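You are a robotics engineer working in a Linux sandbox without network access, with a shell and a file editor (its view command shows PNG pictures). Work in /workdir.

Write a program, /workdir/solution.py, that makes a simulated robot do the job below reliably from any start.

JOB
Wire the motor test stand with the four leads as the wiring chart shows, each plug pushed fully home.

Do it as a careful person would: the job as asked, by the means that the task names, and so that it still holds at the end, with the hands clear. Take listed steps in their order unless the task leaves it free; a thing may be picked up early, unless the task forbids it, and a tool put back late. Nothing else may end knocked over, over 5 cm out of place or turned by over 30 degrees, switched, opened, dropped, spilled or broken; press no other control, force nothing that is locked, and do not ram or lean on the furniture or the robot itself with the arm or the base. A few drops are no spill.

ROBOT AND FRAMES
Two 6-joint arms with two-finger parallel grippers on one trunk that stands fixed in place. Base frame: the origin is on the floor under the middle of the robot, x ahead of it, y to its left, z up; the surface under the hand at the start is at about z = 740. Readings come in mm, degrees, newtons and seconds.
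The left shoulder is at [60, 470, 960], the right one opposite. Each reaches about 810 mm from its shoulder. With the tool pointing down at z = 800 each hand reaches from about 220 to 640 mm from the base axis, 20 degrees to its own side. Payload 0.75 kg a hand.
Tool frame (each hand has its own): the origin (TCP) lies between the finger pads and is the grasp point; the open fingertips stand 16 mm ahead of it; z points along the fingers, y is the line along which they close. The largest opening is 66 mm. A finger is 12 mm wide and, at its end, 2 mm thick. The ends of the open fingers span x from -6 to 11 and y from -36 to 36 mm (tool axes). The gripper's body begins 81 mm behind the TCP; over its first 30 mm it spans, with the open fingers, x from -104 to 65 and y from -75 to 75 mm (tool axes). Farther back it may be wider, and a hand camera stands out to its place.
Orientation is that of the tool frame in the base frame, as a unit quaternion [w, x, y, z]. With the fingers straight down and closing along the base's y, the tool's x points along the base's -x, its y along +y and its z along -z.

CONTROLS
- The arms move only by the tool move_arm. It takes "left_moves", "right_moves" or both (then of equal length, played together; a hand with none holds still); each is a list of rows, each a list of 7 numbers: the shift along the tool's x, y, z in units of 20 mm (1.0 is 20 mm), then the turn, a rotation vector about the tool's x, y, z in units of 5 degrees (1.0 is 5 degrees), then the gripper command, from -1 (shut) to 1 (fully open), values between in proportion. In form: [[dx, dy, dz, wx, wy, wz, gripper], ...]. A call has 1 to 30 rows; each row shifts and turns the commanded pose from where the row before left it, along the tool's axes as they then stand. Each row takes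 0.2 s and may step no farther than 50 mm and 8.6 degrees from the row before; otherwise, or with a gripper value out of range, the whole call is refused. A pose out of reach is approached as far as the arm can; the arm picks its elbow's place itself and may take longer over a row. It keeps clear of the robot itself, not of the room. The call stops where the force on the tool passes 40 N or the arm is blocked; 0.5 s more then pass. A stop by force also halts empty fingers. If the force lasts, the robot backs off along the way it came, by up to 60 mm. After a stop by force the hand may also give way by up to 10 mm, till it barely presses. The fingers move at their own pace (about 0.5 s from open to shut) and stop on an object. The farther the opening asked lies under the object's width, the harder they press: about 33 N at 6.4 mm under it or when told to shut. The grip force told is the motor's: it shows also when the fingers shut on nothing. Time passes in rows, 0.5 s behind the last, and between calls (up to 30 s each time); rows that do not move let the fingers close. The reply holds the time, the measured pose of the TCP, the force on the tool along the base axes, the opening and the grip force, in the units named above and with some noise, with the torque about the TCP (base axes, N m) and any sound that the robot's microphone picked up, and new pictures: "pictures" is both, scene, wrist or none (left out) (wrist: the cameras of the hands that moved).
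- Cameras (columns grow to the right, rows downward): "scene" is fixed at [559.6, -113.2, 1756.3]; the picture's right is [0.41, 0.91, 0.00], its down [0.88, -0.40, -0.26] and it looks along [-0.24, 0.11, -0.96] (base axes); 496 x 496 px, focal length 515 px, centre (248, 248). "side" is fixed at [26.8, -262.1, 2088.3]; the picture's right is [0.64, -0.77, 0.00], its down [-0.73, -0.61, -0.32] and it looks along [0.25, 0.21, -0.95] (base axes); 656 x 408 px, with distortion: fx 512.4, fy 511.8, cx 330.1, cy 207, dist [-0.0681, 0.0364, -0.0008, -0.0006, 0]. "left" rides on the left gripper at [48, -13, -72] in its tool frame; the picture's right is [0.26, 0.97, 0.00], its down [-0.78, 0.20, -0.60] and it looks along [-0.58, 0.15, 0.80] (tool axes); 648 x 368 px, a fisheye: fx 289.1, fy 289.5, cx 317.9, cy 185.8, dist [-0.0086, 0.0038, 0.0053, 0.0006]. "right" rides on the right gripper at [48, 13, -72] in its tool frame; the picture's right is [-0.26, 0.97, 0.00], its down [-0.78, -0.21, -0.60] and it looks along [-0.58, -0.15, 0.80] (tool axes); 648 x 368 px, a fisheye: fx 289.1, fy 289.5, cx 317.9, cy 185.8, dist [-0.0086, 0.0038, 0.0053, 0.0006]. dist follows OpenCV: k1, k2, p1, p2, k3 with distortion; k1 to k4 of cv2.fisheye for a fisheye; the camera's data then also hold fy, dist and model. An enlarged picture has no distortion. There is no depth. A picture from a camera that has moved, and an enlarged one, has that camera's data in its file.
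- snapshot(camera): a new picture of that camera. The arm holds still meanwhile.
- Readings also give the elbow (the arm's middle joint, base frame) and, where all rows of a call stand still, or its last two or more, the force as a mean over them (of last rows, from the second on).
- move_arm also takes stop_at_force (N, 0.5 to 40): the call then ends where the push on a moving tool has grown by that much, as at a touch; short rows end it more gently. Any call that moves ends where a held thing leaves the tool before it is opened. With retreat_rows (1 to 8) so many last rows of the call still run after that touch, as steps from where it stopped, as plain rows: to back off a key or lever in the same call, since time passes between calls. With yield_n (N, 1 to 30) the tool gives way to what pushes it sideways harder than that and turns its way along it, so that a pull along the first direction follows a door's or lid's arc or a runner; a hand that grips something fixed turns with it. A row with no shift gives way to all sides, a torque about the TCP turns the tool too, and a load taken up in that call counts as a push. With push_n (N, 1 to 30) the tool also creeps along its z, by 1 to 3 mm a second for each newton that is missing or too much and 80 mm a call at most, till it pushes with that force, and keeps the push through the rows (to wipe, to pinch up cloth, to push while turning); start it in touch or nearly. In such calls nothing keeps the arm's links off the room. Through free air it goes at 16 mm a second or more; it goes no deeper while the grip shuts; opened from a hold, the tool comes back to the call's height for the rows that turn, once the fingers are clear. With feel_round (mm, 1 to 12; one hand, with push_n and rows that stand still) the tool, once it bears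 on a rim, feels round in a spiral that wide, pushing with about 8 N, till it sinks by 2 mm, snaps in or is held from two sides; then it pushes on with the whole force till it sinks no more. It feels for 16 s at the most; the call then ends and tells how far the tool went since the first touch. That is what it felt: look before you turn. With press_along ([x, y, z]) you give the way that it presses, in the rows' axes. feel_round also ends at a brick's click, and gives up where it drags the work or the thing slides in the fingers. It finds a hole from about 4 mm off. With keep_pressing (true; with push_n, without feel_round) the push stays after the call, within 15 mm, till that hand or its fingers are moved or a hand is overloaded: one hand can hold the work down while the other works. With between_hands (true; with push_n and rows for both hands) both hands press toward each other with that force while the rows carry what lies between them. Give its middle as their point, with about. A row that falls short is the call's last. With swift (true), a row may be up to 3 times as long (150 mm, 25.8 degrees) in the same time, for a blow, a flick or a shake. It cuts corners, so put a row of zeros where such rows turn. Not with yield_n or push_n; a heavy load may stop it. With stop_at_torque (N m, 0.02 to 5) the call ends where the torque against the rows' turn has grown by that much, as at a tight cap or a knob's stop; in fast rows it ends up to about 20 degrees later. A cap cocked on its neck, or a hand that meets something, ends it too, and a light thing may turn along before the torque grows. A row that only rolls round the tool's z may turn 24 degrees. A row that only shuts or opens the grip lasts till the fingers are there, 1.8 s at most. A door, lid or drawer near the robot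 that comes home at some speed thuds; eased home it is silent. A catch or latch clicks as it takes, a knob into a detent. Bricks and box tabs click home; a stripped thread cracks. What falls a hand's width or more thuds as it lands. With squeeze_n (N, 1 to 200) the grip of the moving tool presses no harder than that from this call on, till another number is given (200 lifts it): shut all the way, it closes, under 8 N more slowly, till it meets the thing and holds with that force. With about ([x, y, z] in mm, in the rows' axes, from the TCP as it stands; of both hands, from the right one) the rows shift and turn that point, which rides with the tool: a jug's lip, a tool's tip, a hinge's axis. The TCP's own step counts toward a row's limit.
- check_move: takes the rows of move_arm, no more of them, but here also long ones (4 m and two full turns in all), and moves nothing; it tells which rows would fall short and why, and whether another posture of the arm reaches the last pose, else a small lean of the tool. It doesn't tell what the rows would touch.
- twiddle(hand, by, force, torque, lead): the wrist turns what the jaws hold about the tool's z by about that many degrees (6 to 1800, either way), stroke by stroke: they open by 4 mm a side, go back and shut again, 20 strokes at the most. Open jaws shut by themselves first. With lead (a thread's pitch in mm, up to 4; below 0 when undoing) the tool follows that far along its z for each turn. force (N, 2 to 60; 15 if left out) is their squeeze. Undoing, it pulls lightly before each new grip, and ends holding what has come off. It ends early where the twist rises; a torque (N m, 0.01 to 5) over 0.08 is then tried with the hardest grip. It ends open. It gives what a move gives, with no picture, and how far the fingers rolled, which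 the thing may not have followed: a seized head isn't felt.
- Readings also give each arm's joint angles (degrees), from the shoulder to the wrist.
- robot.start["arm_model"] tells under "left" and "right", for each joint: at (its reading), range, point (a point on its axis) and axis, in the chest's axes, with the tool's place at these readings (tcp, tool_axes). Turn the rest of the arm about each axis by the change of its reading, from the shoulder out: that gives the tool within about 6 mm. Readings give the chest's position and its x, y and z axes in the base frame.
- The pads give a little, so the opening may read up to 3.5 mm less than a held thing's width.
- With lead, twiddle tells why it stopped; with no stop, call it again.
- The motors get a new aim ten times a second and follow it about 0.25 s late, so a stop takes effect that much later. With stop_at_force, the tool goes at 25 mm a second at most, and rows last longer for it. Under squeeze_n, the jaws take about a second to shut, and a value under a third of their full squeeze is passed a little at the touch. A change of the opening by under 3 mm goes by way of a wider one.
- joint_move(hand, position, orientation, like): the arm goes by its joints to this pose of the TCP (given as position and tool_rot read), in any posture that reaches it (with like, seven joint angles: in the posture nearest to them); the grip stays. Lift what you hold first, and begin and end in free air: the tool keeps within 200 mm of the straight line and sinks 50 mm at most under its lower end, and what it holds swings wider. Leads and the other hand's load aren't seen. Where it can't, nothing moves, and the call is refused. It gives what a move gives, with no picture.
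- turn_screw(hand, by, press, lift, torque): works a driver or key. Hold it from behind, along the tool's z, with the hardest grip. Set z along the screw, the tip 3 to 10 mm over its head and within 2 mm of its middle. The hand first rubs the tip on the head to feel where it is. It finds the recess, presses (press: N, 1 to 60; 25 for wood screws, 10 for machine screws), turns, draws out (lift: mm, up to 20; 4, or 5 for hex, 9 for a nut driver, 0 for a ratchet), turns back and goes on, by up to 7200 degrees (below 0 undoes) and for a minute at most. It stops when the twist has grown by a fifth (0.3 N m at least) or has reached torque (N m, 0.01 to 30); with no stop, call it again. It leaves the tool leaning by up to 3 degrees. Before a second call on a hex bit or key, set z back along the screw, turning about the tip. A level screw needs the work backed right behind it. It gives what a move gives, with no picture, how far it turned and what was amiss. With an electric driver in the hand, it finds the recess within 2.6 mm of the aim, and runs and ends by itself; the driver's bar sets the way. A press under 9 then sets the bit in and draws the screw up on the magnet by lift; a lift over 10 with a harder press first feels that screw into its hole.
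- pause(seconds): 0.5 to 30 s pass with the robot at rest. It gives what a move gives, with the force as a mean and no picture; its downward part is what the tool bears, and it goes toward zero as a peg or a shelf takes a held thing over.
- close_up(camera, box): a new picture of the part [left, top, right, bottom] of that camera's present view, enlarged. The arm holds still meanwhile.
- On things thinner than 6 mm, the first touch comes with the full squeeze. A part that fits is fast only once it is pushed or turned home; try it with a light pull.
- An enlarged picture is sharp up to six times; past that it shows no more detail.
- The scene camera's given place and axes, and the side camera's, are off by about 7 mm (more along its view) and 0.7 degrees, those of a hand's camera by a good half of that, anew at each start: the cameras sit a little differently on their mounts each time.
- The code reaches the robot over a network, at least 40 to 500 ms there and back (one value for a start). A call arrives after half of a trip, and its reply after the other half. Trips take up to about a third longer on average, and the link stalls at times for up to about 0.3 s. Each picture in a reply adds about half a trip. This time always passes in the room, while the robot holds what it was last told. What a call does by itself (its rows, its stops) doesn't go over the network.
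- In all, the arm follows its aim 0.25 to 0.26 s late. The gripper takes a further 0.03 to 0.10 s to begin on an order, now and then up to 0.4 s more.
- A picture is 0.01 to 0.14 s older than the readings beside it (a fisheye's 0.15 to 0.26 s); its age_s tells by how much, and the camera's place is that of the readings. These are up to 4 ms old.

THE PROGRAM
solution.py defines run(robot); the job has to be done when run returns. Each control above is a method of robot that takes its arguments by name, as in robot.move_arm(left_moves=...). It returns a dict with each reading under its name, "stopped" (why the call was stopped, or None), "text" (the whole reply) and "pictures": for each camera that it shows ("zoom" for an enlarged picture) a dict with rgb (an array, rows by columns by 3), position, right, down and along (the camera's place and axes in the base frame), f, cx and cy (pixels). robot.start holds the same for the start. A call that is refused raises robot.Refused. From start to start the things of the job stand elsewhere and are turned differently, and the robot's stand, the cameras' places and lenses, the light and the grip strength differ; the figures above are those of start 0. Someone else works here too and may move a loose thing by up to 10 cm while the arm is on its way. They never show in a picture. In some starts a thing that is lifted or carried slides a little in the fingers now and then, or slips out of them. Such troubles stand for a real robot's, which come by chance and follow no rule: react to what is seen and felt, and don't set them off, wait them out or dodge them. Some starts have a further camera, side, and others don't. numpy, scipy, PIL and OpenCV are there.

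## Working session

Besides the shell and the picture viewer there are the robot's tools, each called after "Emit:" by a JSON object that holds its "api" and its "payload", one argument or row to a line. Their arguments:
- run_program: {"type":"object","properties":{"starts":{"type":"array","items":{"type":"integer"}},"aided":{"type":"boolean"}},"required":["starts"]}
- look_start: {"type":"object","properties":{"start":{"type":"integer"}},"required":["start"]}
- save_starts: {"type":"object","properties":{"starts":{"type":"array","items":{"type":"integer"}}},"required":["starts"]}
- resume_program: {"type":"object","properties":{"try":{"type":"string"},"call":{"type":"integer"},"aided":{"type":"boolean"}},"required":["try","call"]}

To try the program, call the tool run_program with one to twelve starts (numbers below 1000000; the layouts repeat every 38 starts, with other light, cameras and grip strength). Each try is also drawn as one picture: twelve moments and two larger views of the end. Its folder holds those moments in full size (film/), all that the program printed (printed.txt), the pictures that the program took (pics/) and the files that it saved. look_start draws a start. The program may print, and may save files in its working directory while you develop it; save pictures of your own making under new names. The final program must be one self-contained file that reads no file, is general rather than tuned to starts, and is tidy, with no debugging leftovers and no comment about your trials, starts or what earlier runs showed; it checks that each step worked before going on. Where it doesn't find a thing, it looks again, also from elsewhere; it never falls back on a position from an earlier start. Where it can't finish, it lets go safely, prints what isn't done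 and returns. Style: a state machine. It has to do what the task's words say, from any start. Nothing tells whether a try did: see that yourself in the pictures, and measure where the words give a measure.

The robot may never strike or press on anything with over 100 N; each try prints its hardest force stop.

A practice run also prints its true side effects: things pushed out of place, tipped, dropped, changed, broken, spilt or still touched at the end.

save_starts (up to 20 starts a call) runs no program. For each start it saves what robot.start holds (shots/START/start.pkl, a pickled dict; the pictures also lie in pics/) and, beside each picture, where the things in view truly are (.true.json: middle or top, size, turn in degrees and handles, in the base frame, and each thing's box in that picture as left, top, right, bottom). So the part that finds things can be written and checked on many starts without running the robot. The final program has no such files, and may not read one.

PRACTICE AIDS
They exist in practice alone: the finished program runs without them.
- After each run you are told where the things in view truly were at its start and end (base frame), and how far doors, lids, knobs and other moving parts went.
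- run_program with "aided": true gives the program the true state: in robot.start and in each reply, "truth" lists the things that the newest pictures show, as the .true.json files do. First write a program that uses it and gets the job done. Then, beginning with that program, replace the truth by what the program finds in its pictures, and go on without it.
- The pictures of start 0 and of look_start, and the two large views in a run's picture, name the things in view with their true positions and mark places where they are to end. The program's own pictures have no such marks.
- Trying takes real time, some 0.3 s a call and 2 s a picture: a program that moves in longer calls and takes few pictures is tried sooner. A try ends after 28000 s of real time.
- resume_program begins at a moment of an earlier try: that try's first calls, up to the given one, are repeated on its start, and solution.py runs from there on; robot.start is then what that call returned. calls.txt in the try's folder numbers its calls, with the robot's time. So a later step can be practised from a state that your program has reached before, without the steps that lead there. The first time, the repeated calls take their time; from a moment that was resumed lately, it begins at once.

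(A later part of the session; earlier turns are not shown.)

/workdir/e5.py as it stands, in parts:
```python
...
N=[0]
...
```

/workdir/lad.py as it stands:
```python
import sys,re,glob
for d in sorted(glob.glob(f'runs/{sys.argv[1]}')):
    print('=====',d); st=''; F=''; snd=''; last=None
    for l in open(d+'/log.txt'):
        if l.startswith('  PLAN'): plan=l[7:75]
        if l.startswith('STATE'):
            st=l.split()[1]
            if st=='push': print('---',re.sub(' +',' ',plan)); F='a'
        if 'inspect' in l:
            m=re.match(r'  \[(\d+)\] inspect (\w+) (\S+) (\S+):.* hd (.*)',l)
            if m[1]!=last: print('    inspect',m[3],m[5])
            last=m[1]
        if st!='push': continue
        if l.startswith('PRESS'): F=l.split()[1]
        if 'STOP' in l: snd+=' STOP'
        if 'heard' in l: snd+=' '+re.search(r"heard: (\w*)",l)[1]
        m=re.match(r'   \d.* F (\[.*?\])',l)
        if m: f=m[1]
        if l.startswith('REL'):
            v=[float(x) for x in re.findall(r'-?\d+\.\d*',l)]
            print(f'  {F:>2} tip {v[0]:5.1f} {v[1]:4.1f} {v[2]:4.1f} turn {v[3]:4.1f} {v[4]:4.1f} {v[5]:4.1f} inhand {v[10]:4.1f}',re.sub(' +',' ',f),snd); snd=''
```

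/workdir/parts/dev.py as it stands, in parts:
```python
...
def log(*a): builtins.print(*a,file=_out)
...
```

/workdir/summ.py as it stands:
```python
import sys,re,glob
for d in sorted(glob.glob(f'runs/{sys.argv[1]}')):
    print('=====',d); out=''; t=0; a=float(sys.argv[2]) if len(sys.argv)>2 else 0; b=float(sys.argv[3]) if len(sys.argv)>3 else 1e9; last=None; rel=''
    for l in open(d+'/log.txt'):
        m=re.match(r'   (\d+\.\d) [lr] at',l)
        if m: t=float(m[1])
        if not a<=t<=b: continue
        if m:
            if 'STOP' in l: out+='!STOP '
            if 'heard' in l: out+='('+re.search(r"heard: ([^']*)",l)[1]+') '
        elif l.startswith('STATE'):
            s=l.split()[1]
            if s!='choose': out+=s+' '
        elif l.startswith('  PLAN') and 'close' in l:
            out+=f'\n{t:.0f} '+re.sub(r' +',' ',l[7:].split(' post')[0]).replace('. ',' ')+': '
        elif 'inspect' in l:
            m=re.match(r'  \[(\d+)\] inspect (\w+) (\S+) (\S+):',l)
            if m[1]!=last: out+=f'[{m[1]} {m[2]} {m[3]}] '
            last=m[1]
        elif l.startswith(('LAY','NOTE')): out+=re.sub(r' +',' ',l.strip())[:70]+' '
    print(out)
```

```bash
cd /workdir; sed -i "s/st=''; F=''/st=''; f=''; F=''/" lad.py; python lad.py 021_start9 | cut -c1-100; python lad.py 021_start7 | cut -c1-100 | head -75
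```

```text
===== runs/021_start9
--- orange [464. 128. 749.] -> servo 0 left direct st -17 op 35 dep 6.8 
   a tip  -8.2  0.7  0.0 turn -0.4 -0.0 -0.6 inhand  0.3  
   a tip  -1.4 -0.7 -0.9 turn  0.1  0.3  0.5 inhand  0.3 [-9. 9.4 2.4] 
   0 tip  -0.1 -1.4 -0.5 turn  0.0 -0.1  0.4 inhand  0.3 [-3.3 3. 1.4] 
   2 tip   0.1 -1.2 -0.5 turn  0.1 -0.0 -0.0 inhand  0.2 [-11.2 9.5 4.5] 
   4 tip   3.1 -1.5  0.2 turn -0.1 -1.0 -0.4 inhand -0.5 [-7.8 2.7 1.9] 
   6 tip   5.6 -1.8  0.2 turn -0.0 -0.7 -0.5 inhand -0.5 [-21.8 15.2 2.9] 
   8 tip   7.0 -2.1  0.2 turn  0.3 -0.6 -0.3 inhand -0.5 [-22.3 12.3 4.2] 
  10 tip  10.3 -1.9  0.3 turn  0.2 -0.8 -0.3 inhand -0.5 [-23.6 12.1 2.1]  snap
  12 tip  11.0 -2.4  0.2 turn  0.3 -0.6 -0.5 inhand -0.5 [-23.5 6.7 3.8] 
  15 tip  11.1 -1.5  0.2 turn  0.6 -0.3 -0.1 inhand -0.5 [-12.4 13.4 0.4]  STOP
   6 tip  11.1 -1.9  0.2 turn  0.4 -0.3  0.0 inhand -0.5 [-10.7 1.6 3.3] 
   0 tip  11.1 -1.7  0.2 turn -0.1  0.1  0.5 inhand -0.1 [-6.8 6.1 4.6] 
    inspect 0.34 0.1 [-0.1  0.2]
--- orange [ 414. -240. 747.] -> motor 0 right direct st -17 op 35 dep 
   a tip  -8.8  2.7 -0.3 turn -0.0 -0.3 -0.3 inhand  0.4 [-6.8 6.1 4.6] 
   a tip  -0.7 -0.9  0.2 turn  0.2 -0.2 -0.1 inhand  0.4 [-10.3 -9.3 3.2] 
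   0 tip   0.3  0.7 -0.2 turn -0.0  0.3  0.5 inhand  0.5 [-11. -9.2 2.3] 
   2 tip   2.9  0.2  0.1 turn -0.1  0.1 -0.1 inhand  0.5 [-1.2 0.5 1.4] 
   4 tip   4.7  0.1  0.2 turn -0.1 -0.0  0.3 inhand  0.5 [-12.7 -6.6 3.6] 
   6 tip   6.0  0.1  0.2 turn -0.2 -0.1  0.7 inhand  0.4 [-19.3 -12.9 3. ] 
   8 tip   6.9  0.2  0.1 turn -0.3 -0.0  0.2 inhand  0.5 [-24.1 -12.8 2.8] 
  10 tip  10.1  0.1  0.1 turn -0.5 -0.3  0.7 inhand  0.5 [-20.8 -10.4 2.2]  snap
  12 tip  11.2  0.2  0.1 turn -0.5 -0.3  0.5 inhand  0.5 [-30. -14.5 5.5] 
  15 tip  11.3  0.2  0.1 turn -0.5 -0.1  0.5 inhand  0.6 [-29.1 -8.9 6.1] 
  18 tip  11.3  0.1  0.1 turn -0.6 -0.1 -0.0 inhand  0.6 [-0.9 -0.4 2.3]  STOP
   0 tip  11.3  0.1  0.1 turn -0.6  0.0 -0.1 inhand  0.6 [-5.1 -2. 4.4] 
    inspect 0.43 -0.0 [-1.   0.3]
--- yellow [ 325. -286. 746.] -> motor 0 right direct st -17 op 30 dep 
   a tip  -8.5  0.6 -0.1 turn  0.1 -0.1  0.1 inhand  0.4 [-5.1 -2. 4.4] 
   a tip  -1.9  1.4 -0.3 turn -0.4 -0.2 -0.6 inhand  0.4 [-9.4 -6.2 2.9] 
   0 tip   0.2  0.0 -0.9 turn -0.2  0.3  0.2 inhand  0.5 [-7.4 -5.2 2. ] 
   2 tip   2.1  0.4  0.2 turn -0.1 -1.2  0.7 inhand -0.7 [-12.6 -7.8 4.1] 
   4 tip   4.0  0.5  0.3 turn -0.1 -0.2  0.5 inhand -0.7 [-14.8 -6.8 0.9] 
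   6 tip   5.7  0.5  0.3 turn -0.1 -0.2  0.8 inhand -0.7 [-18.3 -8.5 2.9] 
   8 tip   7.4  0.2  0.3 turn -0.4 -0.1  0.5 inhand -0.7 [-17.2 -6.3 5.3] 
  10 tip  11.1 -0.1  0.2 turn -0.6 -0.1 -0.0 inhand -0.7 [-28.5 -11.4 6.2]  snap
  12 tip  11.2  0.3  0.2 turn -0.5  0.1  0.0 inhand -0.7 [-33. -12.8 6.1] 
  15 tip  11.2  0.2  0.2 turn -0.6 -0.0 -0.1 inhand -0.9 [-30.2 -9.1 7.5] 
  18 tip  11.3  0.2  0.2 turn -0.7 -0.2 -0.3 inhand -1.1 [-30.1 -4.9 8.3] 
   6 tip  11.2  0.3  0.1 turn -0.3 -0.3  0.0 inhand -1.6 [-16.7 -5. 6.2] 
   0 tip  10.5  0.2  0.4 turn -0.3 -2.5  1.2 inhand -4.3 [-11.7 -8.3 3.5] 
    inspect -0.58 0.6 [-1.5 -0.9]
--- yellow [321. 219. 747.] -> servo 0 left direct st -17 op 30 dep 4.3 
   a tip  -8.3  0.4  0.7 turn -0.1 -0.3 -0.4 inhand  0.1 [-11.7 -8.3 3.5] 
   a tip  -2.1 -2.3 -1.3 turn -0.0  0.1 -0.1 inhand  0.1 [-10.6 8.5 2.3] 
   0 tip  -1.3 -1.4 -1.4 turn -0.0  0.1 -0.1 inhand  0.1 [ 0.6 -0.8 0.8] 
   2 tip   1.3 -0.2  0.2 turn -0.1 -1.3 -0.1 inhand -1.1 [-3.2 0.8 0.7] 
   4 tip   2.5 -0.4  0.2 turn  0.2 -0.2  0.1 inhand -1.0 [-15.3 10.1 0.9] 
   6 tip   4.5 -0.3  0.3 turn  0.0 -0.3 -0.4 inhand -1.1 [-14.2 7.3 1. ] 
   8 tip   5.5 -0.8  0.3 turn  0.2 -0.3 -0.4 inhand -1.1 [-18. 8.9 0.2] 
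  10 tip   6.7 -1.0  0.3 turn  0.4 -0.2 -0.4 inhand -1.1 [-21.1 9.5 1.3] 
  12 tip   9.9 -0.8  0.3 turn  0.2 -0.5 -0.5 inhand -1.1 [-22.6 8.1 0.6]  snap
  15 tip  11.1 -1.2  0.3 turn  0.1 -0.5 -0.7 inhand -1.1 [-29.2 8.5 2.4] 
  18 tip  11.1 -1.5  0.3 turn  0.2 -0.3 -0.6 inhand -1.0 [-34.6 12.4 2.7] 
   0 tip  11.2  0.0  0.3 turn -0.1  0.0 -0.0 inhand -1.0 [-3.3 2.5 1.5] 
    inspect 0.30 -0.4 [0.1 0.1]
--- green [ 392. -392. 744.] -> motor 0 right direct st -17 op 37 dep 3
   a tip  -8.7  1.7  0.5 turn -0.1 -0.4 -0.5 inhand  0.3 [-3.3 2.5 1.5] 
   a tip  -1.4 -0.5 -0.1 turn -0.0 -0.1  0.1 inhand  0.3 [-9.5 -6. 2.7] 
   0 tip   0.4  0.5 -0.2 turn -0.1 -0.7  0.0 inhand -0.3 [-7.5 -4.6 3.6] 
   2 tip   1.0  0.4 -0.0 turn  0.1 -0.2  0.5 inhand -0.5 [-14.4 -6.4 3.2] 
   4 tip   4.6  0.1 -0.1 turn -0.0 -0.1  0.4 inhand -0.5 [-15.3 -7.8 3.7] 
   6 tip   6.1  0.1 -0.1 turn -0.0  0.5 -0.1 inhand -0.4 [-22.1 -7.4 5. ] 
   8 tip   8.6  0.2  0.0 turn -0.0 -0.0  0.4 inhand -0.5 [-18.4 -6.1 4.2] 
  10 tip  10.6  0.2 -0.0 turn -0.1  0.1  0.2 inhand -0.6 [-26.8 -8.6 4.4]  snap
  12 tip  10.6  0.3 -0.0 turn -0.1  0.0  0.1 inhand -0.7 [-29.4 -9.6 7.4] 
  15 tip  10.7  0.2 -0.0 turn -0.3 -0.1  0.1 inhand -0.9 [-31.7 -6.9 7.4] 
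  18 tip  10.7  0.3  0.0 turn -0.2 -0.3  0.2 inhand -1.2 [-33.5 -5.9 6.2] 
   0 tip  10.6  0.3 -0.0 turn -0.1  0.1 -0.1 inhand -1.3 [-11.1 -6.4 3.7] 
    inspect 0.65 -0.4 [-0.8  0.4]
--- green [421. 222. 746.] -> servo 0 left direct st -17 op 37 dep 3.3 r
   a tip  -8.1 -1.1 -0.5 turn  0.3 -0.1 -0.2 inhand  0.0 [-11.1 -6.4 3.7] 
   a tip  -1.2 -0.4 -0.1 turn -0.2  0.2 -0.2 inhand  0.0 [-9.2 6.8 2.5] 
   0 tip   0.5  0.1  0.2 turn  0.1 -0.8 -0.1 inhand -0.8 [-8.3 6.8 3. ] 
   2 tip   2.0  0.2  0.1 turn  0.1  0.0 -0.1 inhand -0.6 [-13.2 6.7 2.7] 
   4 tip   4.3  0.0  0.1 turn  0.1 -0.3 -0.5 inhand -0.6 [-12.3 6.5 3.4] 
   6 tip   5.6 -0.1  0.1 turn -0.1 -0.2 -0.1 inhand -0.6 [-20.4 7.8 4.4] 
   8 tip   6.4 -0.2  0.3 turn  0.1 -0.4 -0.6 inhand -0.8 [-22.9 8.6 4.2] 
  10 tip  10.5 -0.3  0.1 turn  0.0 -0.5 -0.2 inhand -0.6 [-22.3 8.1 3.5]  snap
  12 tip  10.5 -0.4  0.1 turn  0.2 -0.3 -0.3 inhand -0.6 [-28.9 9.5 4.5] 
  15 tip  10.6 -0.6  0.1 turn  0.2 -0.3 -0.1 inhand -0.6 [-27.7 5.4 6.4] 
  18 tip  10.6 -0.9  0.1 turn  0.3 -0.3 -0.0 inhand -0.6 [-33.8 7.8 7.9] 
   0 tip  10.5  0.2  0.1 turn  0.1 -0.4  0.1 inhand -0.9 [-6.1 2.7 6. ] 
===== runs/021_start7
--- grey [384. -84. 743.] -> servo 0 left direct st -17 op 35 dep 4.2 ro
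   a tip  -9.5  3.3  0.6 turn -0.4 -2.5 -1.4 inhand -0.0  
   a tip   0.6 -0.5  0.4 turn  0.1 -0.8  0.0 inhand  0.0 [-8.8 6. 2.2] 
   0 tip   1.7 -0.8 -0.2 turn -0.2  0.1  0.5 inhand -0.2 [-10.1 7. 4.6] 
   2 tip   2.3 -0.2 -0.4 turn  0.1  0.4  0.4 inhand -0.1 [-11.5 7.8 4.3] 
   4 tip   3.9  0.2 -0.4 turn -0.1  0.6  0.2 inhand  0.2 [-13.3 6.2 4. ] 
   6 tip   5.7  0.3 -0.3 turn  0.1  0.1 -0.4 inhand -0.0 [-16. 8. 2.9] 
   8 tip   6.8  0.1 -0.1 turn -0.3 -0.1 -0.3 inhand -0.2 [-19.4 7.5 3.3] 
  10 tip  10.4 -0.1 -0.2 turn  0.2  0.1 -0.3 inhand -0.1 [-19. 7.5 3.3]  snap
  12 tip  11.6  0.1 -0.2 turn  0.1  0.1 -0.1 inhand -0.1 [-22.4 6.7 5.6] 
  15 tip  11.7  0.3 -0.2 turn  0.1 -0.1 -0.1 inhand -0.4 [-26.3 5.9 7.6] 
  18 tip  11.7  0.4 -0.2 turn  0.2 -0.2 -0.1 inhand -0.6 [-30.6 7.7 7.9] 
   6 tip  11.7  0.0 -0.3 turn  0.2  0.1 -0.1 inhand -0.8 [-18.3 7.9 3.6] 
   0 tip  11.2 -0.3 -0.1 turn  0.1 -2.2  0.5 inhand -3.2 [-1.3 -1.6 2.6] 
    inspect 0.10 1.9 [ 0.  -1.8]
--- grey [405. 358. 741.] -> jog b 0 left direct st -17 op 35 dep 4.8 ro
   a tip  -9.9 -0.6  1.0 turn -0.9  0.1 -0.5 inhand  0.1 [-1.3 -1.6 2.6] 
   a tip  -0.2  0.3 -0.7 turn  0.0 -0.1  0.5 inhand  0.1 [-8.3 3.5 3.9] 
   0 tip   1.8  0.3 -0.3 turn  0.4  0.1  0.3 inhand  0.1 [-10.7 3.5 3.8] 
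   2 tip   2.9  0.0 -0.4 turn  0.1  0.5 -0.1 inhand  0.2 [-13. 4.4 3.3] 
   4 tip   4.1 -0.0 -0.2 turn  0.0  0.1 -0.1 inhand  0.0 [-14.3 3.1 4.8] 
   6 tip   6.2  0.1 -0.2 turn -0.0  0.1  0.2 inhand  0.0 [-13.7 3.3 3. ] 
   8 tip   7.2  0.1 -0.4 turn  0.1  0.2  0.2 inhand  0.1 [-17.8 2.9 4.9] 
  10 tip   8.5  0.1 -0.2 turn  0.2 -0.1 -0.1 inhand  0.0 [-19.4 2.7 3.6] 
  12 tip  11.5  0.1 -0.2 turn -0.2 -0.2 -0.2 inhand  0.0 [-25. 3.4 1.5]  snap
  15 tip  11.5  0.2 -0.3 turn -0.1 -0.2 -0.2 inhand  0.0 [-32.1 6.1 6.6] 
  18 tip  11.5  0.2 -0.2 turn -0.1 -0.2 -0.1 inhand -0.2 [-30. 2.2 5.8] 
   0 tip  11.5 -0.1 -0.2 turn  0.1 -0.1  0.0 inhand -0.3 [-10.6 2.8 3.7] 
    inspect 0.75 1.5 [-0.3  1. ]
--- orange [ 416. -338. 745.] -> motor 0 right direct st -17 op 35 dep 
   a tip -11.9  3.3 -1.0 turn  0.1  0.2  0.2 inhand  0.6 [-10.6 2.8 3.7] 
   a tip  -0.6  0.5 -0.1 turn  0.1  0.1 -0.2 inhand  0.6 [-10.2 -8.4 2.4] 
   0 tip   1.4  0.2  0.1 turn -0.0  0.2 -0.2 inhand  0.7 [-12.5 -10.2 3.6] 
   2 tip   2.2  0.2  0.2 turn -0.1  0.3  0.1 inhand  0.6 [-10.5 -6.6 4. ] 
   4 tip   4.7  0.1  0.2 turn -0.0 -0.1  0.3 inhand  0.6 [-14.6 -8.5 5.2] 
   6 tip   6.1  0.2  0.2 turn -0.2  0.0 -0.0 inhand  0.6 [-21.2 -11. 4.2] 
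   8 tip   7.1  0.1  0.1 turn -0.2  0.2  0.5 inhand  0.6 [-22.2 -11.1 6.2] 
  10 tip  11.0  0.2  0.2 turn -0.2 -0.1  0.1 inhand  0.6 [-22. -9.3 3.4]  snap
  12 tip  11.2  0.2  0.2 turn -0.3  0.1  0.3 inhand  0.5 [-26.7 -9.4 5.4] 
  15 tip  11.2  0.2  0.2 turn -0.3  0.0  0.0 inhand  0.4 [-35.8 -13.9 6.6] 
  18 tip  11.2  0.1  0.1 turn -0.5  0.1 -0.3 inhand  0.3 [-1.9 -2.5 1.9]  STOP
   6 tip  11.2  0.1  0.1 turn -0.4  0.1 -0.3 inhand  0.3 [-13. -3.9 4.8] 
   0 tip  10.8  0.1  0.3 turn -0.2 -1.3 -0.7 inhand -1.3 [-7.1 -5.6 2.5] 
    inspect -0.05 -0.4 [ 0.4 -0.5]
--- orange [400. 110. 745.] -> servo 0 left direct st -17 op 35 dep 5.7 
   a tip  -8.3 -3.2 -0.5 turn -0.3 -0.2 -1.3 inhand  0.1 [-7.1 -5.6 2.5] 
   a tip  -0.2 -1.2 -0.4 turn  0.2 -0.1  0.3 inhand  0.1 [-12.4 16. 3.6] 
   0 tip   2.2 -0.5  0.2 turn -0.2 -0.2  0.5 inhand -0.0 [ 1.2 -3.6 1.1] 
   2 tip   3.1 -0.4  0.2 turn -0.3 -0.1  0.3 inhand  0.0 [-16.5 18.6 5.2] 
   4 tip   4.8 -0.3  0.3 turn -0.2 -0.2  0.3 inhand  0.0 [-11.6 9.4 3. ] 
   6 tip   6.6 -0.2  0.2 turn -0.1 -0.3 -0.1 inhand  0.0 [-4.1 -6. 3.2] 
   8 tip   8.5 -0.1  0.3 turn  0.1 -0.4 -0.3 inhand -0.0 [-20.1 13.9 4.1] 
  10 tip  10.6  0.1  0.3 turn  0.0 -0.5 -0.2 inhand -0.0 [-24.2 17.6 5.2]  snap
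  12 tip  10.7  0.1  0.2 turn  0.2 -0.3 -0.3 inhand -0.0 [-27.7 17.4 5.8] 
  15 tip  10.8  0.1  0.2 turn  0.4 -0.3  0.5 inhand -0.1 [ 5.9 -9.7 0. ]  STOP
   0 tip  10.7  0.1  0.3 turn  0.1 -0.5  0.2 inhand -0.1 [ 6.7 -13. 0.2] 
    inspect 0.10 0.1 [-0.1  0.5]
--- yellow [456. 131. 746.] -> servo 0 left direct st -17 op 30 dep 4.3 
   a tip -11.4 -3.4 -0.3 turn -0.2  0.5 -1.0 inhand  0.1 [ 6.7 -13. 0.2] 
   a tip  -0.9 -1.4 -0.7 turn  0.1 -0.1 -0.3 inhand  0.1 [-10.5 12.9 2.9] 
   0 tip   1.0 -0.9  0.2 turn  0.1 -0.3  0.2 inhand  0.1 [-9.9 10.9 3.2] 
   2 tip   2.4 -0.8  0.1 turn  0.1 -0.1  0.1 inhand  0.1 [-14.9 13. 3.6] 
   4 tip   3.2 -0.8  0.2 turn -0.1 -0.2 -0.2 inhand -0.0 [-17.9 11. 3.3] 
   6 tip   5.3 -0.7  0.3 turn -0.3 -0.3 -0.0 inhand -0.1 [-16.3 8.9 1.9] 
   8 tip   6.8 -0.6  0.3 turn -0.0 -0.4 -0.1 inhand -0.1 [-23.5 14.1 3.1] 
  10 tip   9.9 -0.6  0.3 turn -0.0 -0.6 -0.2 inhand -0.1 [-22.4 11.8 3. ]  snap
  12 tip  11.2 -0.3  0.3 turn  0.2 -0.3 -0.0 inhand -0.1 [-30.4 16.7 3.8] 
  15 tip  11.2 -1.0  0.3 turn  0.3 -0.3 -0.0 inhand -0.1 [ 5.8 -6.8 1. ]  STOP
   0 tip  11.2 -0.7  0.3 turn  0.0 -0.2  0.5 inhand -0.1 [-2.9 -0.3 4.1] 
    inspect 0.28 1.5 [0.5 0.7]
--- yellow [ 454. -350. 744.] -> motor 0 right direct st -17 op 30 dep 
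   a tip -11.2  2.9 -0.5 turn  0.2  0.4  0.7 inhand  0.7 [-2.9 -0.3 4.1] 
   a tip  -1.0  0.2 -0.4 turn  0.3 -0.1 -0.1 inhand  0.7 [-10.6 -6.6 4.4] 
   0 tip   1.1  0.3  0.2 turn -0.1 -0.2 -0.0 inhand  0.4 [-11.6 -7.5 2.2] 
```

```bash
cd /workdir; python summ.py '021_start*' | cut -c1-250; python - <<'E'
import re,collections
for k in (2,9):
    T=collections.Counter(); N=collections.Counter(); t=0; st=None
    for l in open(f'/workdir/runs/021_start{k}/log.txt'):
        if l.startswith('STATE'): st=l.split()[1]; N[st]+=1
        m=re.match(r'   (\d+\.\d) [lr] at',l)
        if m: T[st]+=float(m[1])-t; t=float(m[1])
    print({s:(round(T[s]),N[s]) for s in T})
E
grep -h "GRASP\|HELD" runs/021_start*/log.txt | cut -c1-80 | paste - - | head -40; for k in 2 6 7 9; do ls -l --time-style=full-iso runs/021_start$k/log.txt | cut -c40-70; done
```

```text
===== runs/021_start2
prepare find_devices survey approach 
75 grey [413 73 743.] -> servo 0 left direct st -17 op 35 dep 5.2 roll 0 tilt 15 yaw 0 hind 0.0 cost 0.3: grasp carry align push (snap) release [44 grey -0.07] approach 
138 grey [332 449 745.] -> jog b 0 left direct st -17 op 35 dep 4.8 roll 0 tilt 20 yaw 0 hind 0.0 cost 0.0: grasp carry align push (snap) release [62 grey 0.80] approach 
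183 orange [ 422 -302 742.] -> motor 0 right direct st -17 op 35 dep 2.7 roll 0 tilt 15 yaw 0 hind 0.0 cost 0.9: grasp carry align push align push (snap) !STOP release [88 orange 0.46] approach 
243 orange [443 109 746.] -> servo 0 left direct st -17 op 35 dep 6.8 roll 0 tilt 20 yaw 0 hind 0.0 cost 0.2: grasp carry align push (snap) !STOP release [106 orange 0.42] approach 
285 yellow [286 131 746.] -> servo 0 left direct st -17 op 30 dep 4.3 roll 0 tilt 20 yaw 0 hind 0.0 cost 0.0: grasp carry align push (snap) !STOP release [124 yellow 0.37] approach 
332 yellow [ 372 -351 739.] -> motor 0 right direct st -17 op 30 dep 4.3 roll 0 tilt 20 yaw 0 hind 0.0 cost 0.0: grasp carry align push (snap) release [142 yellow 0.31] approach 
377 green [256 208 742.] -> servo 0 left direct st -17 op 37 dep 3.3 roll 0 tilt 20 yaw 0 hind 0.0 cost 0.0: grasp carry align push (snap) !STOP release [159 green 0.57] approach 
423 green [ 276 -405 739.] -> motor 0 right direct st -17 op 37 dep 3.3 roll 0 tilt 20 yaw 0 hind 0.0 cost 0.0: grasp carry let_go approach 
442 green [ 278 -401 744.] -> motor 1 right direct st -17 op 37 dep 3.3 roll 0 tilt 20 yaw 0 hind 0.0 cost 0.0: grasp carry align push (snap) release 
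===== runs/021_start6
prepare find_devices survey approach 
71 grey [411 415 742.] -> jog b 0 left direct st -17 op 35 dep 5.2 roll 0 tilt 15 yaw 0 hind 0.0 cost 0.3: grasp carry align push (snap) release [43 grey 0.36] approach 
137 grey [453 57 745.] -> servo 0 left direct st -17 op 29 dep -0.5 roll 21 tilt 15 yaw 0 hind 0.0 cost 5.8: grasp carry align push (snap) release [61 grey 0.56] approach 
180 orange [422 124 749.] -> servo 0 left direct st -17 op 35 dep 6.8 roll 0 tilt 20 yaw 0 hind 0.0 cost 0.4: grasp carry align push (snap) !STOP release [79 orange 0.30] approach 
246 orange [ 382 -291 746.] -> motor 0 right direct st -17 op 35 dep 6.8 roll 0 tilt 20 yaw 0 hind 0.0 cost 0.0: grasp carry align push (snap) release [97 orange 0.43] approach 
291 yellow [312 254 745.] -> servo 0 left direct st -26 op 24 dep 4.3 roll 0 tilt 20 yaw 0 hind 0.0 cost 1.4: grasp carry align push (snap) release [115 yellow 0.20] approach 
338 yellow [ 267 -282 744.] -> motor 0 right direct st -17 op 30 dep 4.3 roll 0 tilt 20 yaw 0 hind 0.0 cost 0.0: grasp carry align push (snap) release [133 yellow 0.28] approach 
384 green [ 336 -205 746.] -> motor 0 right direct st -17 op 37 dep 3.3 roll 0 tilt 20 yaw 0 hind 0.0 cost 0.0: grasp carry align push (snap) release [151 green 0.62] approach survey approach 
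452 green [317 268 744.] -> servo 0 left direct st -17 op 37 dep -1.2 roll 0 tilt 20 yaw 0 hind 0.4 cost 2.1: grasp carry align push 
===== runs/021_start7
prepare find_devices survey approach 
72 grey [384 -84 743.] -> servo 0 left direct st -17 op 35 dep 4.2 roll 0 tilt 27 yaw 0 hind 0.0 cost 0.4: grasp carry align push (snap) release [43 grey 0.10] approach survey approach 
159 grey [405 358 741.] -> jog b 0 left direct st -17 op 35 dep 4.8 roll 0 tilt 20 yaw 0 hind 0.0 cost 0.0: grasp carry align push (snap) release [70 grey 0.75] approach 
202 orange [ 416 -338 745.] -> motor 0 right direct st -17 op 35 dep 6.8 roll 0 tilt 20 yaw 0 hind 0.0 cost 0.0: grasp carry align push (snap) !STOP release [89 orange -0.05] survey approach 
285 orange [400 110 745.] -> servo 0 left direct st -17 op 35 dep 5.7 roll 0 tilt 34 yaw 0 hind 0.0 cost 0.8: grasp carry align push (snap) !STOP release [114 orange 0.10] approach 
326 yellow [456 131 746.] -> servo 0 left direct st -17 op 30 dep 4.3 roll 0 tilt 20 yaw 0 hind 0.0 cost 0.0: grasp carry align push (snap) !STOP release [131 yellow 0.28] approach 
371 yellow [ 454 -350 744.] -> motor 0 right direct st -17 op 30 dep 4.3 roll 0 tilt 20 yaw 0 hind 0.0 cost 0.2: grasp carry align push (snap) release [149 yellow 0.35] approach 
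417 green [ 266 -375 743.] -> motor 0 right direct st -17 op 37 dep 3.3 roll 0 tilt 20 yaw 0 hind 0.0 cost 0.0: grasp carry align push (snap) release [167 green 0.62] approach 
465 green [251 225 743.] -> servo 0 left direct st -17 op 37 dep 2.2 roll 0 tilt 34 yaw 0 hind 0.0 cost 1.9: grasp carry 
===== runs/021_start9
prepare find_devices survey approach 
94 orange [464 128 749.] -> servo 0 left direct st -17 op 35 dep 6.8 roll 0 tilt 20 yaw 0 hind 0.0 cost 0.0: grasp carry align push (snap) !STOP release [44 orange 0.34] approach 
176 orange [ 414 -240 747.] -> motor 0 right direct st -17 op 35 dep 2.3 roll 0 tilt 20 yaw 0 hind 0.6 cost 1.2: grasp carry align push (snap) !STOP release [62 orange 0.43] approach 
230 yellow [ 325 -286 746.] -> motor 0 right direct st -17 op 30 dep 4.3 roll 0 tilt 20 yaw 0 hind 0.0 cost 0.0: grasp carry align push (snap) release [81 yellow -0.58] approach 
314 yellow [321 219 747.] -> servo 0 left direct st -17 op 30 dep 4.3 roll 0 tilt 20 yaw 0 hind 0.0 cost 0.0: grasp carry align push (snap) release [99 yellow 0.30] approach 
372 green [ 392 -392 744.] -> motor 0 right direct st -17 op 37 dep 3.3 roll 0 tilt 20 yaw 0 hind 0.0 cost 0.0: grasp carry align push (snap) release [117 green 0.65] approach 
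431 green [421 222 746.] -> servo 0 left direct st -17 op 37 dep 3.3 roll 0 tilt 20 yaw 0 hind 0.0 cost 0.0: grasp carry align push (snap) release 
{'prepare': (3, 1), 'find_devices': (49, 1), 'survey': (18, 1), 'approach': (37, 9), 'grasp': (96, 9), 'carry': (44, 9), 'align': (20, 9), 'push': (176, 9), 'release': (35, 8), 'let_go': (2, 1)}
{'prepare': (4, 1), 'find_devices': (61, 1), 'survey': (24, 1), 'approach': (30, 6), 'grasp': (79, 6), 'carry': (37, 6), 'align': (18, 6), 'push': (192, 6), 'release': (34, 6)}
GRASP error [-0.2  -0.49 -0.48]	HELD [ 0.04 -0.79 -0.42] [0.02 0.05 0.92]
GRASP error [ 0.44  0.23 -0.72]	HELD [ 0.47  0.62 -0.1 ] [-0.18  0.07  0.5 ]
GRASP error [ 0.5   0.91 -1.24]	HELD [-0.35  1.36  0.34] [-0.39  0.07  2.58]
GRASP error [-0.15  0.44 -1.27]	HELD [-0.46  0.67 -0.67] [-0.1  -0.17  1.55]
GRASP error [-0.08 -0.35 -0.34]	HELD [ 0.62  0.45 -0.14] [ 0.46 -0.05  1.52]
GRASP error [ 0.57 -0.24 -1.11]	HELD [-0.51  1.54  0.38] [-0.31  0.13  1.61]
GRASP error [-0.3  -0.88  0.8 ]	HELD [ 0.15 -3.63  0.12] [-0.18  0.08  2.17]
GRASP error [-1.19  0.18 -0.62]	GRASP error [-1.07  0.81 -1.1 ]
HELD [-0.32  1.   -0.1 ] [ 0.26 -0.07  1.23]	GRASP error [-2.39 -0.2  -0.46]
HELD [-0.09 -0.08  0.34] [2.13 0.34 0.69]	GRASP error [1.91 0.31 1.82]
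HELD [-0.33  0.41  0.13] [-1.46  0.25 -0.7 ]	GRASP error [ 0.1  -0.52 -1.83]
HELD [ 0.06  0.06 -0.19] [-0.16 -0.07  1.43]	GRASP error [-0.48 -0.57 -0.3 ]
HELD [-0.13  0.34 -0.16] [ 0.24 -0.07  1.71]	GRASP error [-0.59  0.66 -1.43]
HELD [-0.18  0.48  0.29] [0.48 0.08 1.87]	GRASP error [-0.87 -0.81 -0.43]
HELD [-0.19  0.29  0.15] [1.01 0.04 1.18]	GRASP error [-0.17  0.08  0.62]
HELD [-0.22  0.46 -0.16] [ 0.56 -0.1   0.93]	GRASP error [-0.88 -0.38 -0.16]
HELD [ 1.11  0.38 -0.41] [ 0.91 -0.04  2.25]	GRASP error [-0.46  0.02 -0.77]
HELD [ 0.02  0.12 -0.52] [0.13 0.03 0.73]	GRASP error [-1.45 -0.35 -0.71]
HELD [-0.17  0.17  0.26] [0.9  0.28 0.72]	GRASP error [ 0.09 -1.2  -0.38]
HELD [-0.02  0.62  0.04] [-0.73 -0.04  1.34]	GRASP error [-0.29  0.28  0.03]
HELD [0.18 0.17 0.55] [-0.74  0.18  1.61]	GRASP error [ 0.34  0.13 -1.65]
HELD [ 0.07  0.15 -0.13] [-0.12 -0.04  1.71]	GRASP error [-0.48  0.34 -0.79]
HELD [0.11 0.67 0.01] [-0.07 -0.01  1.31]	GRASP error [-0.75  0.66 -0.03]
HELD [-0.1   0.22  0.28] [0.12 0.02 1.46]	GRASP error [-0.38  0.37  0.54]
HELD [0.15 0.16 0.09] [-0.54  0.07  1.38]	GRASP error [ 0.84 -0.42 -1.44]
HELD [-0.13  0.3  -0.13] [-0.9  -0.03  0.97]	GRASP error [ 0.38 -1.02 -0.08]
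HELD [ 0.29  0.48 -1.14] [-0.48 -0.4   0.29]	GRASP error [-0.38 -0.21 -0.63]
HELD [-0.25  0.37 -0.18] [ 0.4  -0.09  0.62]	GRASP error [-0.31  0.01 -0.36]
HELD [ 0.39  0.08 -0.05] [-0.11 -0.01  0.94]	GRASP error [-0.31  0.15  0.02]
HELD [-0.55  0.42  0.06] [-0.19 -0.08  0.32]	GRASP error [ 0.43  0.2  -0.37]
HELD [ 0.11  0.01 -0.16] [-0.15 -0.02  0.37]	
23 23:56:55.216718925 +0000 run
23 23:57:16.984719721 +0000 run
23 23:56:46.716718615 +0000 run
23 23:55:42.596716271 +0000 run
```

```bash
cd /workdir; awk '/^STATE approach/{c++} c==3' runs/021_start2/log.txt | grep -v "dlead\|^PRESS\|  plan" | cut -c1-150 | awk '/STATE push/{p=1} /STATE release/{p=0} !p'
```

```text
STATE approach
   181.4 l at [ 312.   369.9 1069.5] 7 err [ 2.2 -0.1  0.9] F [-2.1 -0.3 -6.1] w 65.5 g 0.0  
   183.0 r at [ 440.6 -296.   942.5] 5 err [-0.5  3.2 -0.8] F [-9.6 -4.6 -1.7] w 66.0 g 0.0  
  [63] orange 0.99: share 0.93 n 177 cost 0.3 [ 420.  -318.7  742.4] hd -95.3 [ 0.2 -0. ]
STATE choose
  PLAN orange [ 422. -302.  742.] -> motor 0 right direct st -17 op 35 dep 2.7 roll 0 tilt 15 yaw 0 hind 0.0 cost 0.9 post -0.4 close
STATE grasp
   187.6 r at [ 422.7 -296.7  882.5] 18 err [0.8 1.  2.4] F [ 9.5  5.2 -1.4] w 52.0 g 0.1  
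   189.0 r at [ 420.4 -295.2  801. ] 4 err [-1.5  2.5  0.9] F [ 1.9 -0.3  4. ] w 52.0 g 0.0  
  [64] orange 0.99: share 0.89 n 302 cost 0.3 [ 411.3 -325.3  743.8] hd -95.5 [0.1 0.9]
   190.1 r at [ 420.4 -295.6  799.5] 1 err [-1.5  2.  -0.7] F [-0.9 -1.2  2.9] w 35.0 g 0.0  
   191.1 r at [ 413.7 -303.8  771.2] 2 err [0.4 0.5 0.4] F [1.1 0.7 3.1] w 35.0 g 0.0  
   191.9 r at [ 412.4 -305.   757.3] 1 err [-0.8 -0.8  0.5] F [-7.1 -4.5  4.2] w 35.0 g 0.0  
  [65] orange 0.99: share 0.89 n 335 cost 0.0 [ 411.1 -325.6  745.9] hd -95.7 [0.  0.9]
   193.0 r at [ 414.1 -305.2  757.7] 1 err [ 0.9 -0.6 -1.2] F [ 6.7  3.3 -5.6] w 35.0 g 0.0  
GRASP error [ 0.5   0.91 -1.24]
   194.0 r at [ 414.4 -304.8  758. ] 1 err [ 1.1 -0.2 -1. ] F [8.2 4.7 0.6] w 20.0 g 24.3  
STATE carry
   195.2 r at [ 413.2 -295.6  819.8] 3 err [-2.1 -0.8 -0.2] F [ 0.2  0.8 -6.1] w 20.0 g 23.7  
  [66] held: share 0.85 n 293 cost 0.1 [ 411.2 -316.4  809.8] hd -95.9 [-0.2  1.1]
HELD [-0.35  1.36  0.34] [-0.39  0.07  2.58]
   199.5 r at [ 412.1 -162.7  820.2] 17 err [ 2.7 -1.4  0.5] F [-6.3 -7.6  2.1] w 20.0 g 24.2  
STATE align
  [67] both: share 0.90 n 232 cost 0.0 [ 433.8 -163.1  810.5] hd -1.6 [-0.3 -0.3]
  [67] both: share 1.00 n 132 cost 0.0 [ 483.5 -220.1  773.9] hd -0.1 [0.4 0.1]
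REL [-38.86  -3.15  36.23] [-0.66 -0.44 -1.45] held [-17.4   -0.11  15.18] [-0.41  1.32 -0.15]
   200.9 r at [ 426.4 -160.6  784.7] 2 err [-1.3 -0.6  0.6] F [-6.9 -5.9  2.5] w 20.0 g 23.9  
   201.7 r at [ 443.9 -159.2  783.1] 1 err [ 0.3  0.8 -1. ] F [-8.3 -6.7  2.5] w 20.0 g 23.9  
STATE release
   234.0 r at [ 466.6 -163.3  783.8] 1 err [ 2.6 -0.2  0.5] F [-1.6 -0.6  1.2] w 35.0 g 0.1  
   235.0 r at [ 461.2 -166.6  809.3] 2 err [ 2.6 -3.3 -4.5] F [ 9.3  6.8 -5.4] w 35.0 g 0.1  
   236.4 r at [ 458.8 -167.6  890.4] 4 err [-2.4 -1.   0.4] F [ 0.3  0.  -5.5] w 35.0 g 0.1  
   237.8 r at [ 463.1 -161.7  894.6] 1 err [-0.9  0.5  1.3] F [-10.2  -8.2  -0.1] w 66.0 g 0.0  
  [88] inspect orange 0.46 0.84: share 0.83 n 270 cost 0.8 [ 485.3 -162.7  773.4] hd -0.7 [-0.2  0.2]
  [88] inspect orange 0.46 0.84: share 1.00 n 420 cost 0.1 [ 484.3 -222.6  772.9] hd -0.5 [0.4 0.6]
STATE choose
  PLAN orange [449.  95. 748.] -> servo 0 left direct st -17 op 29 dep 3.0 roll -14 tilt 20 yaw 0 hind 0.0 cost 3.1 post -2.0 
```

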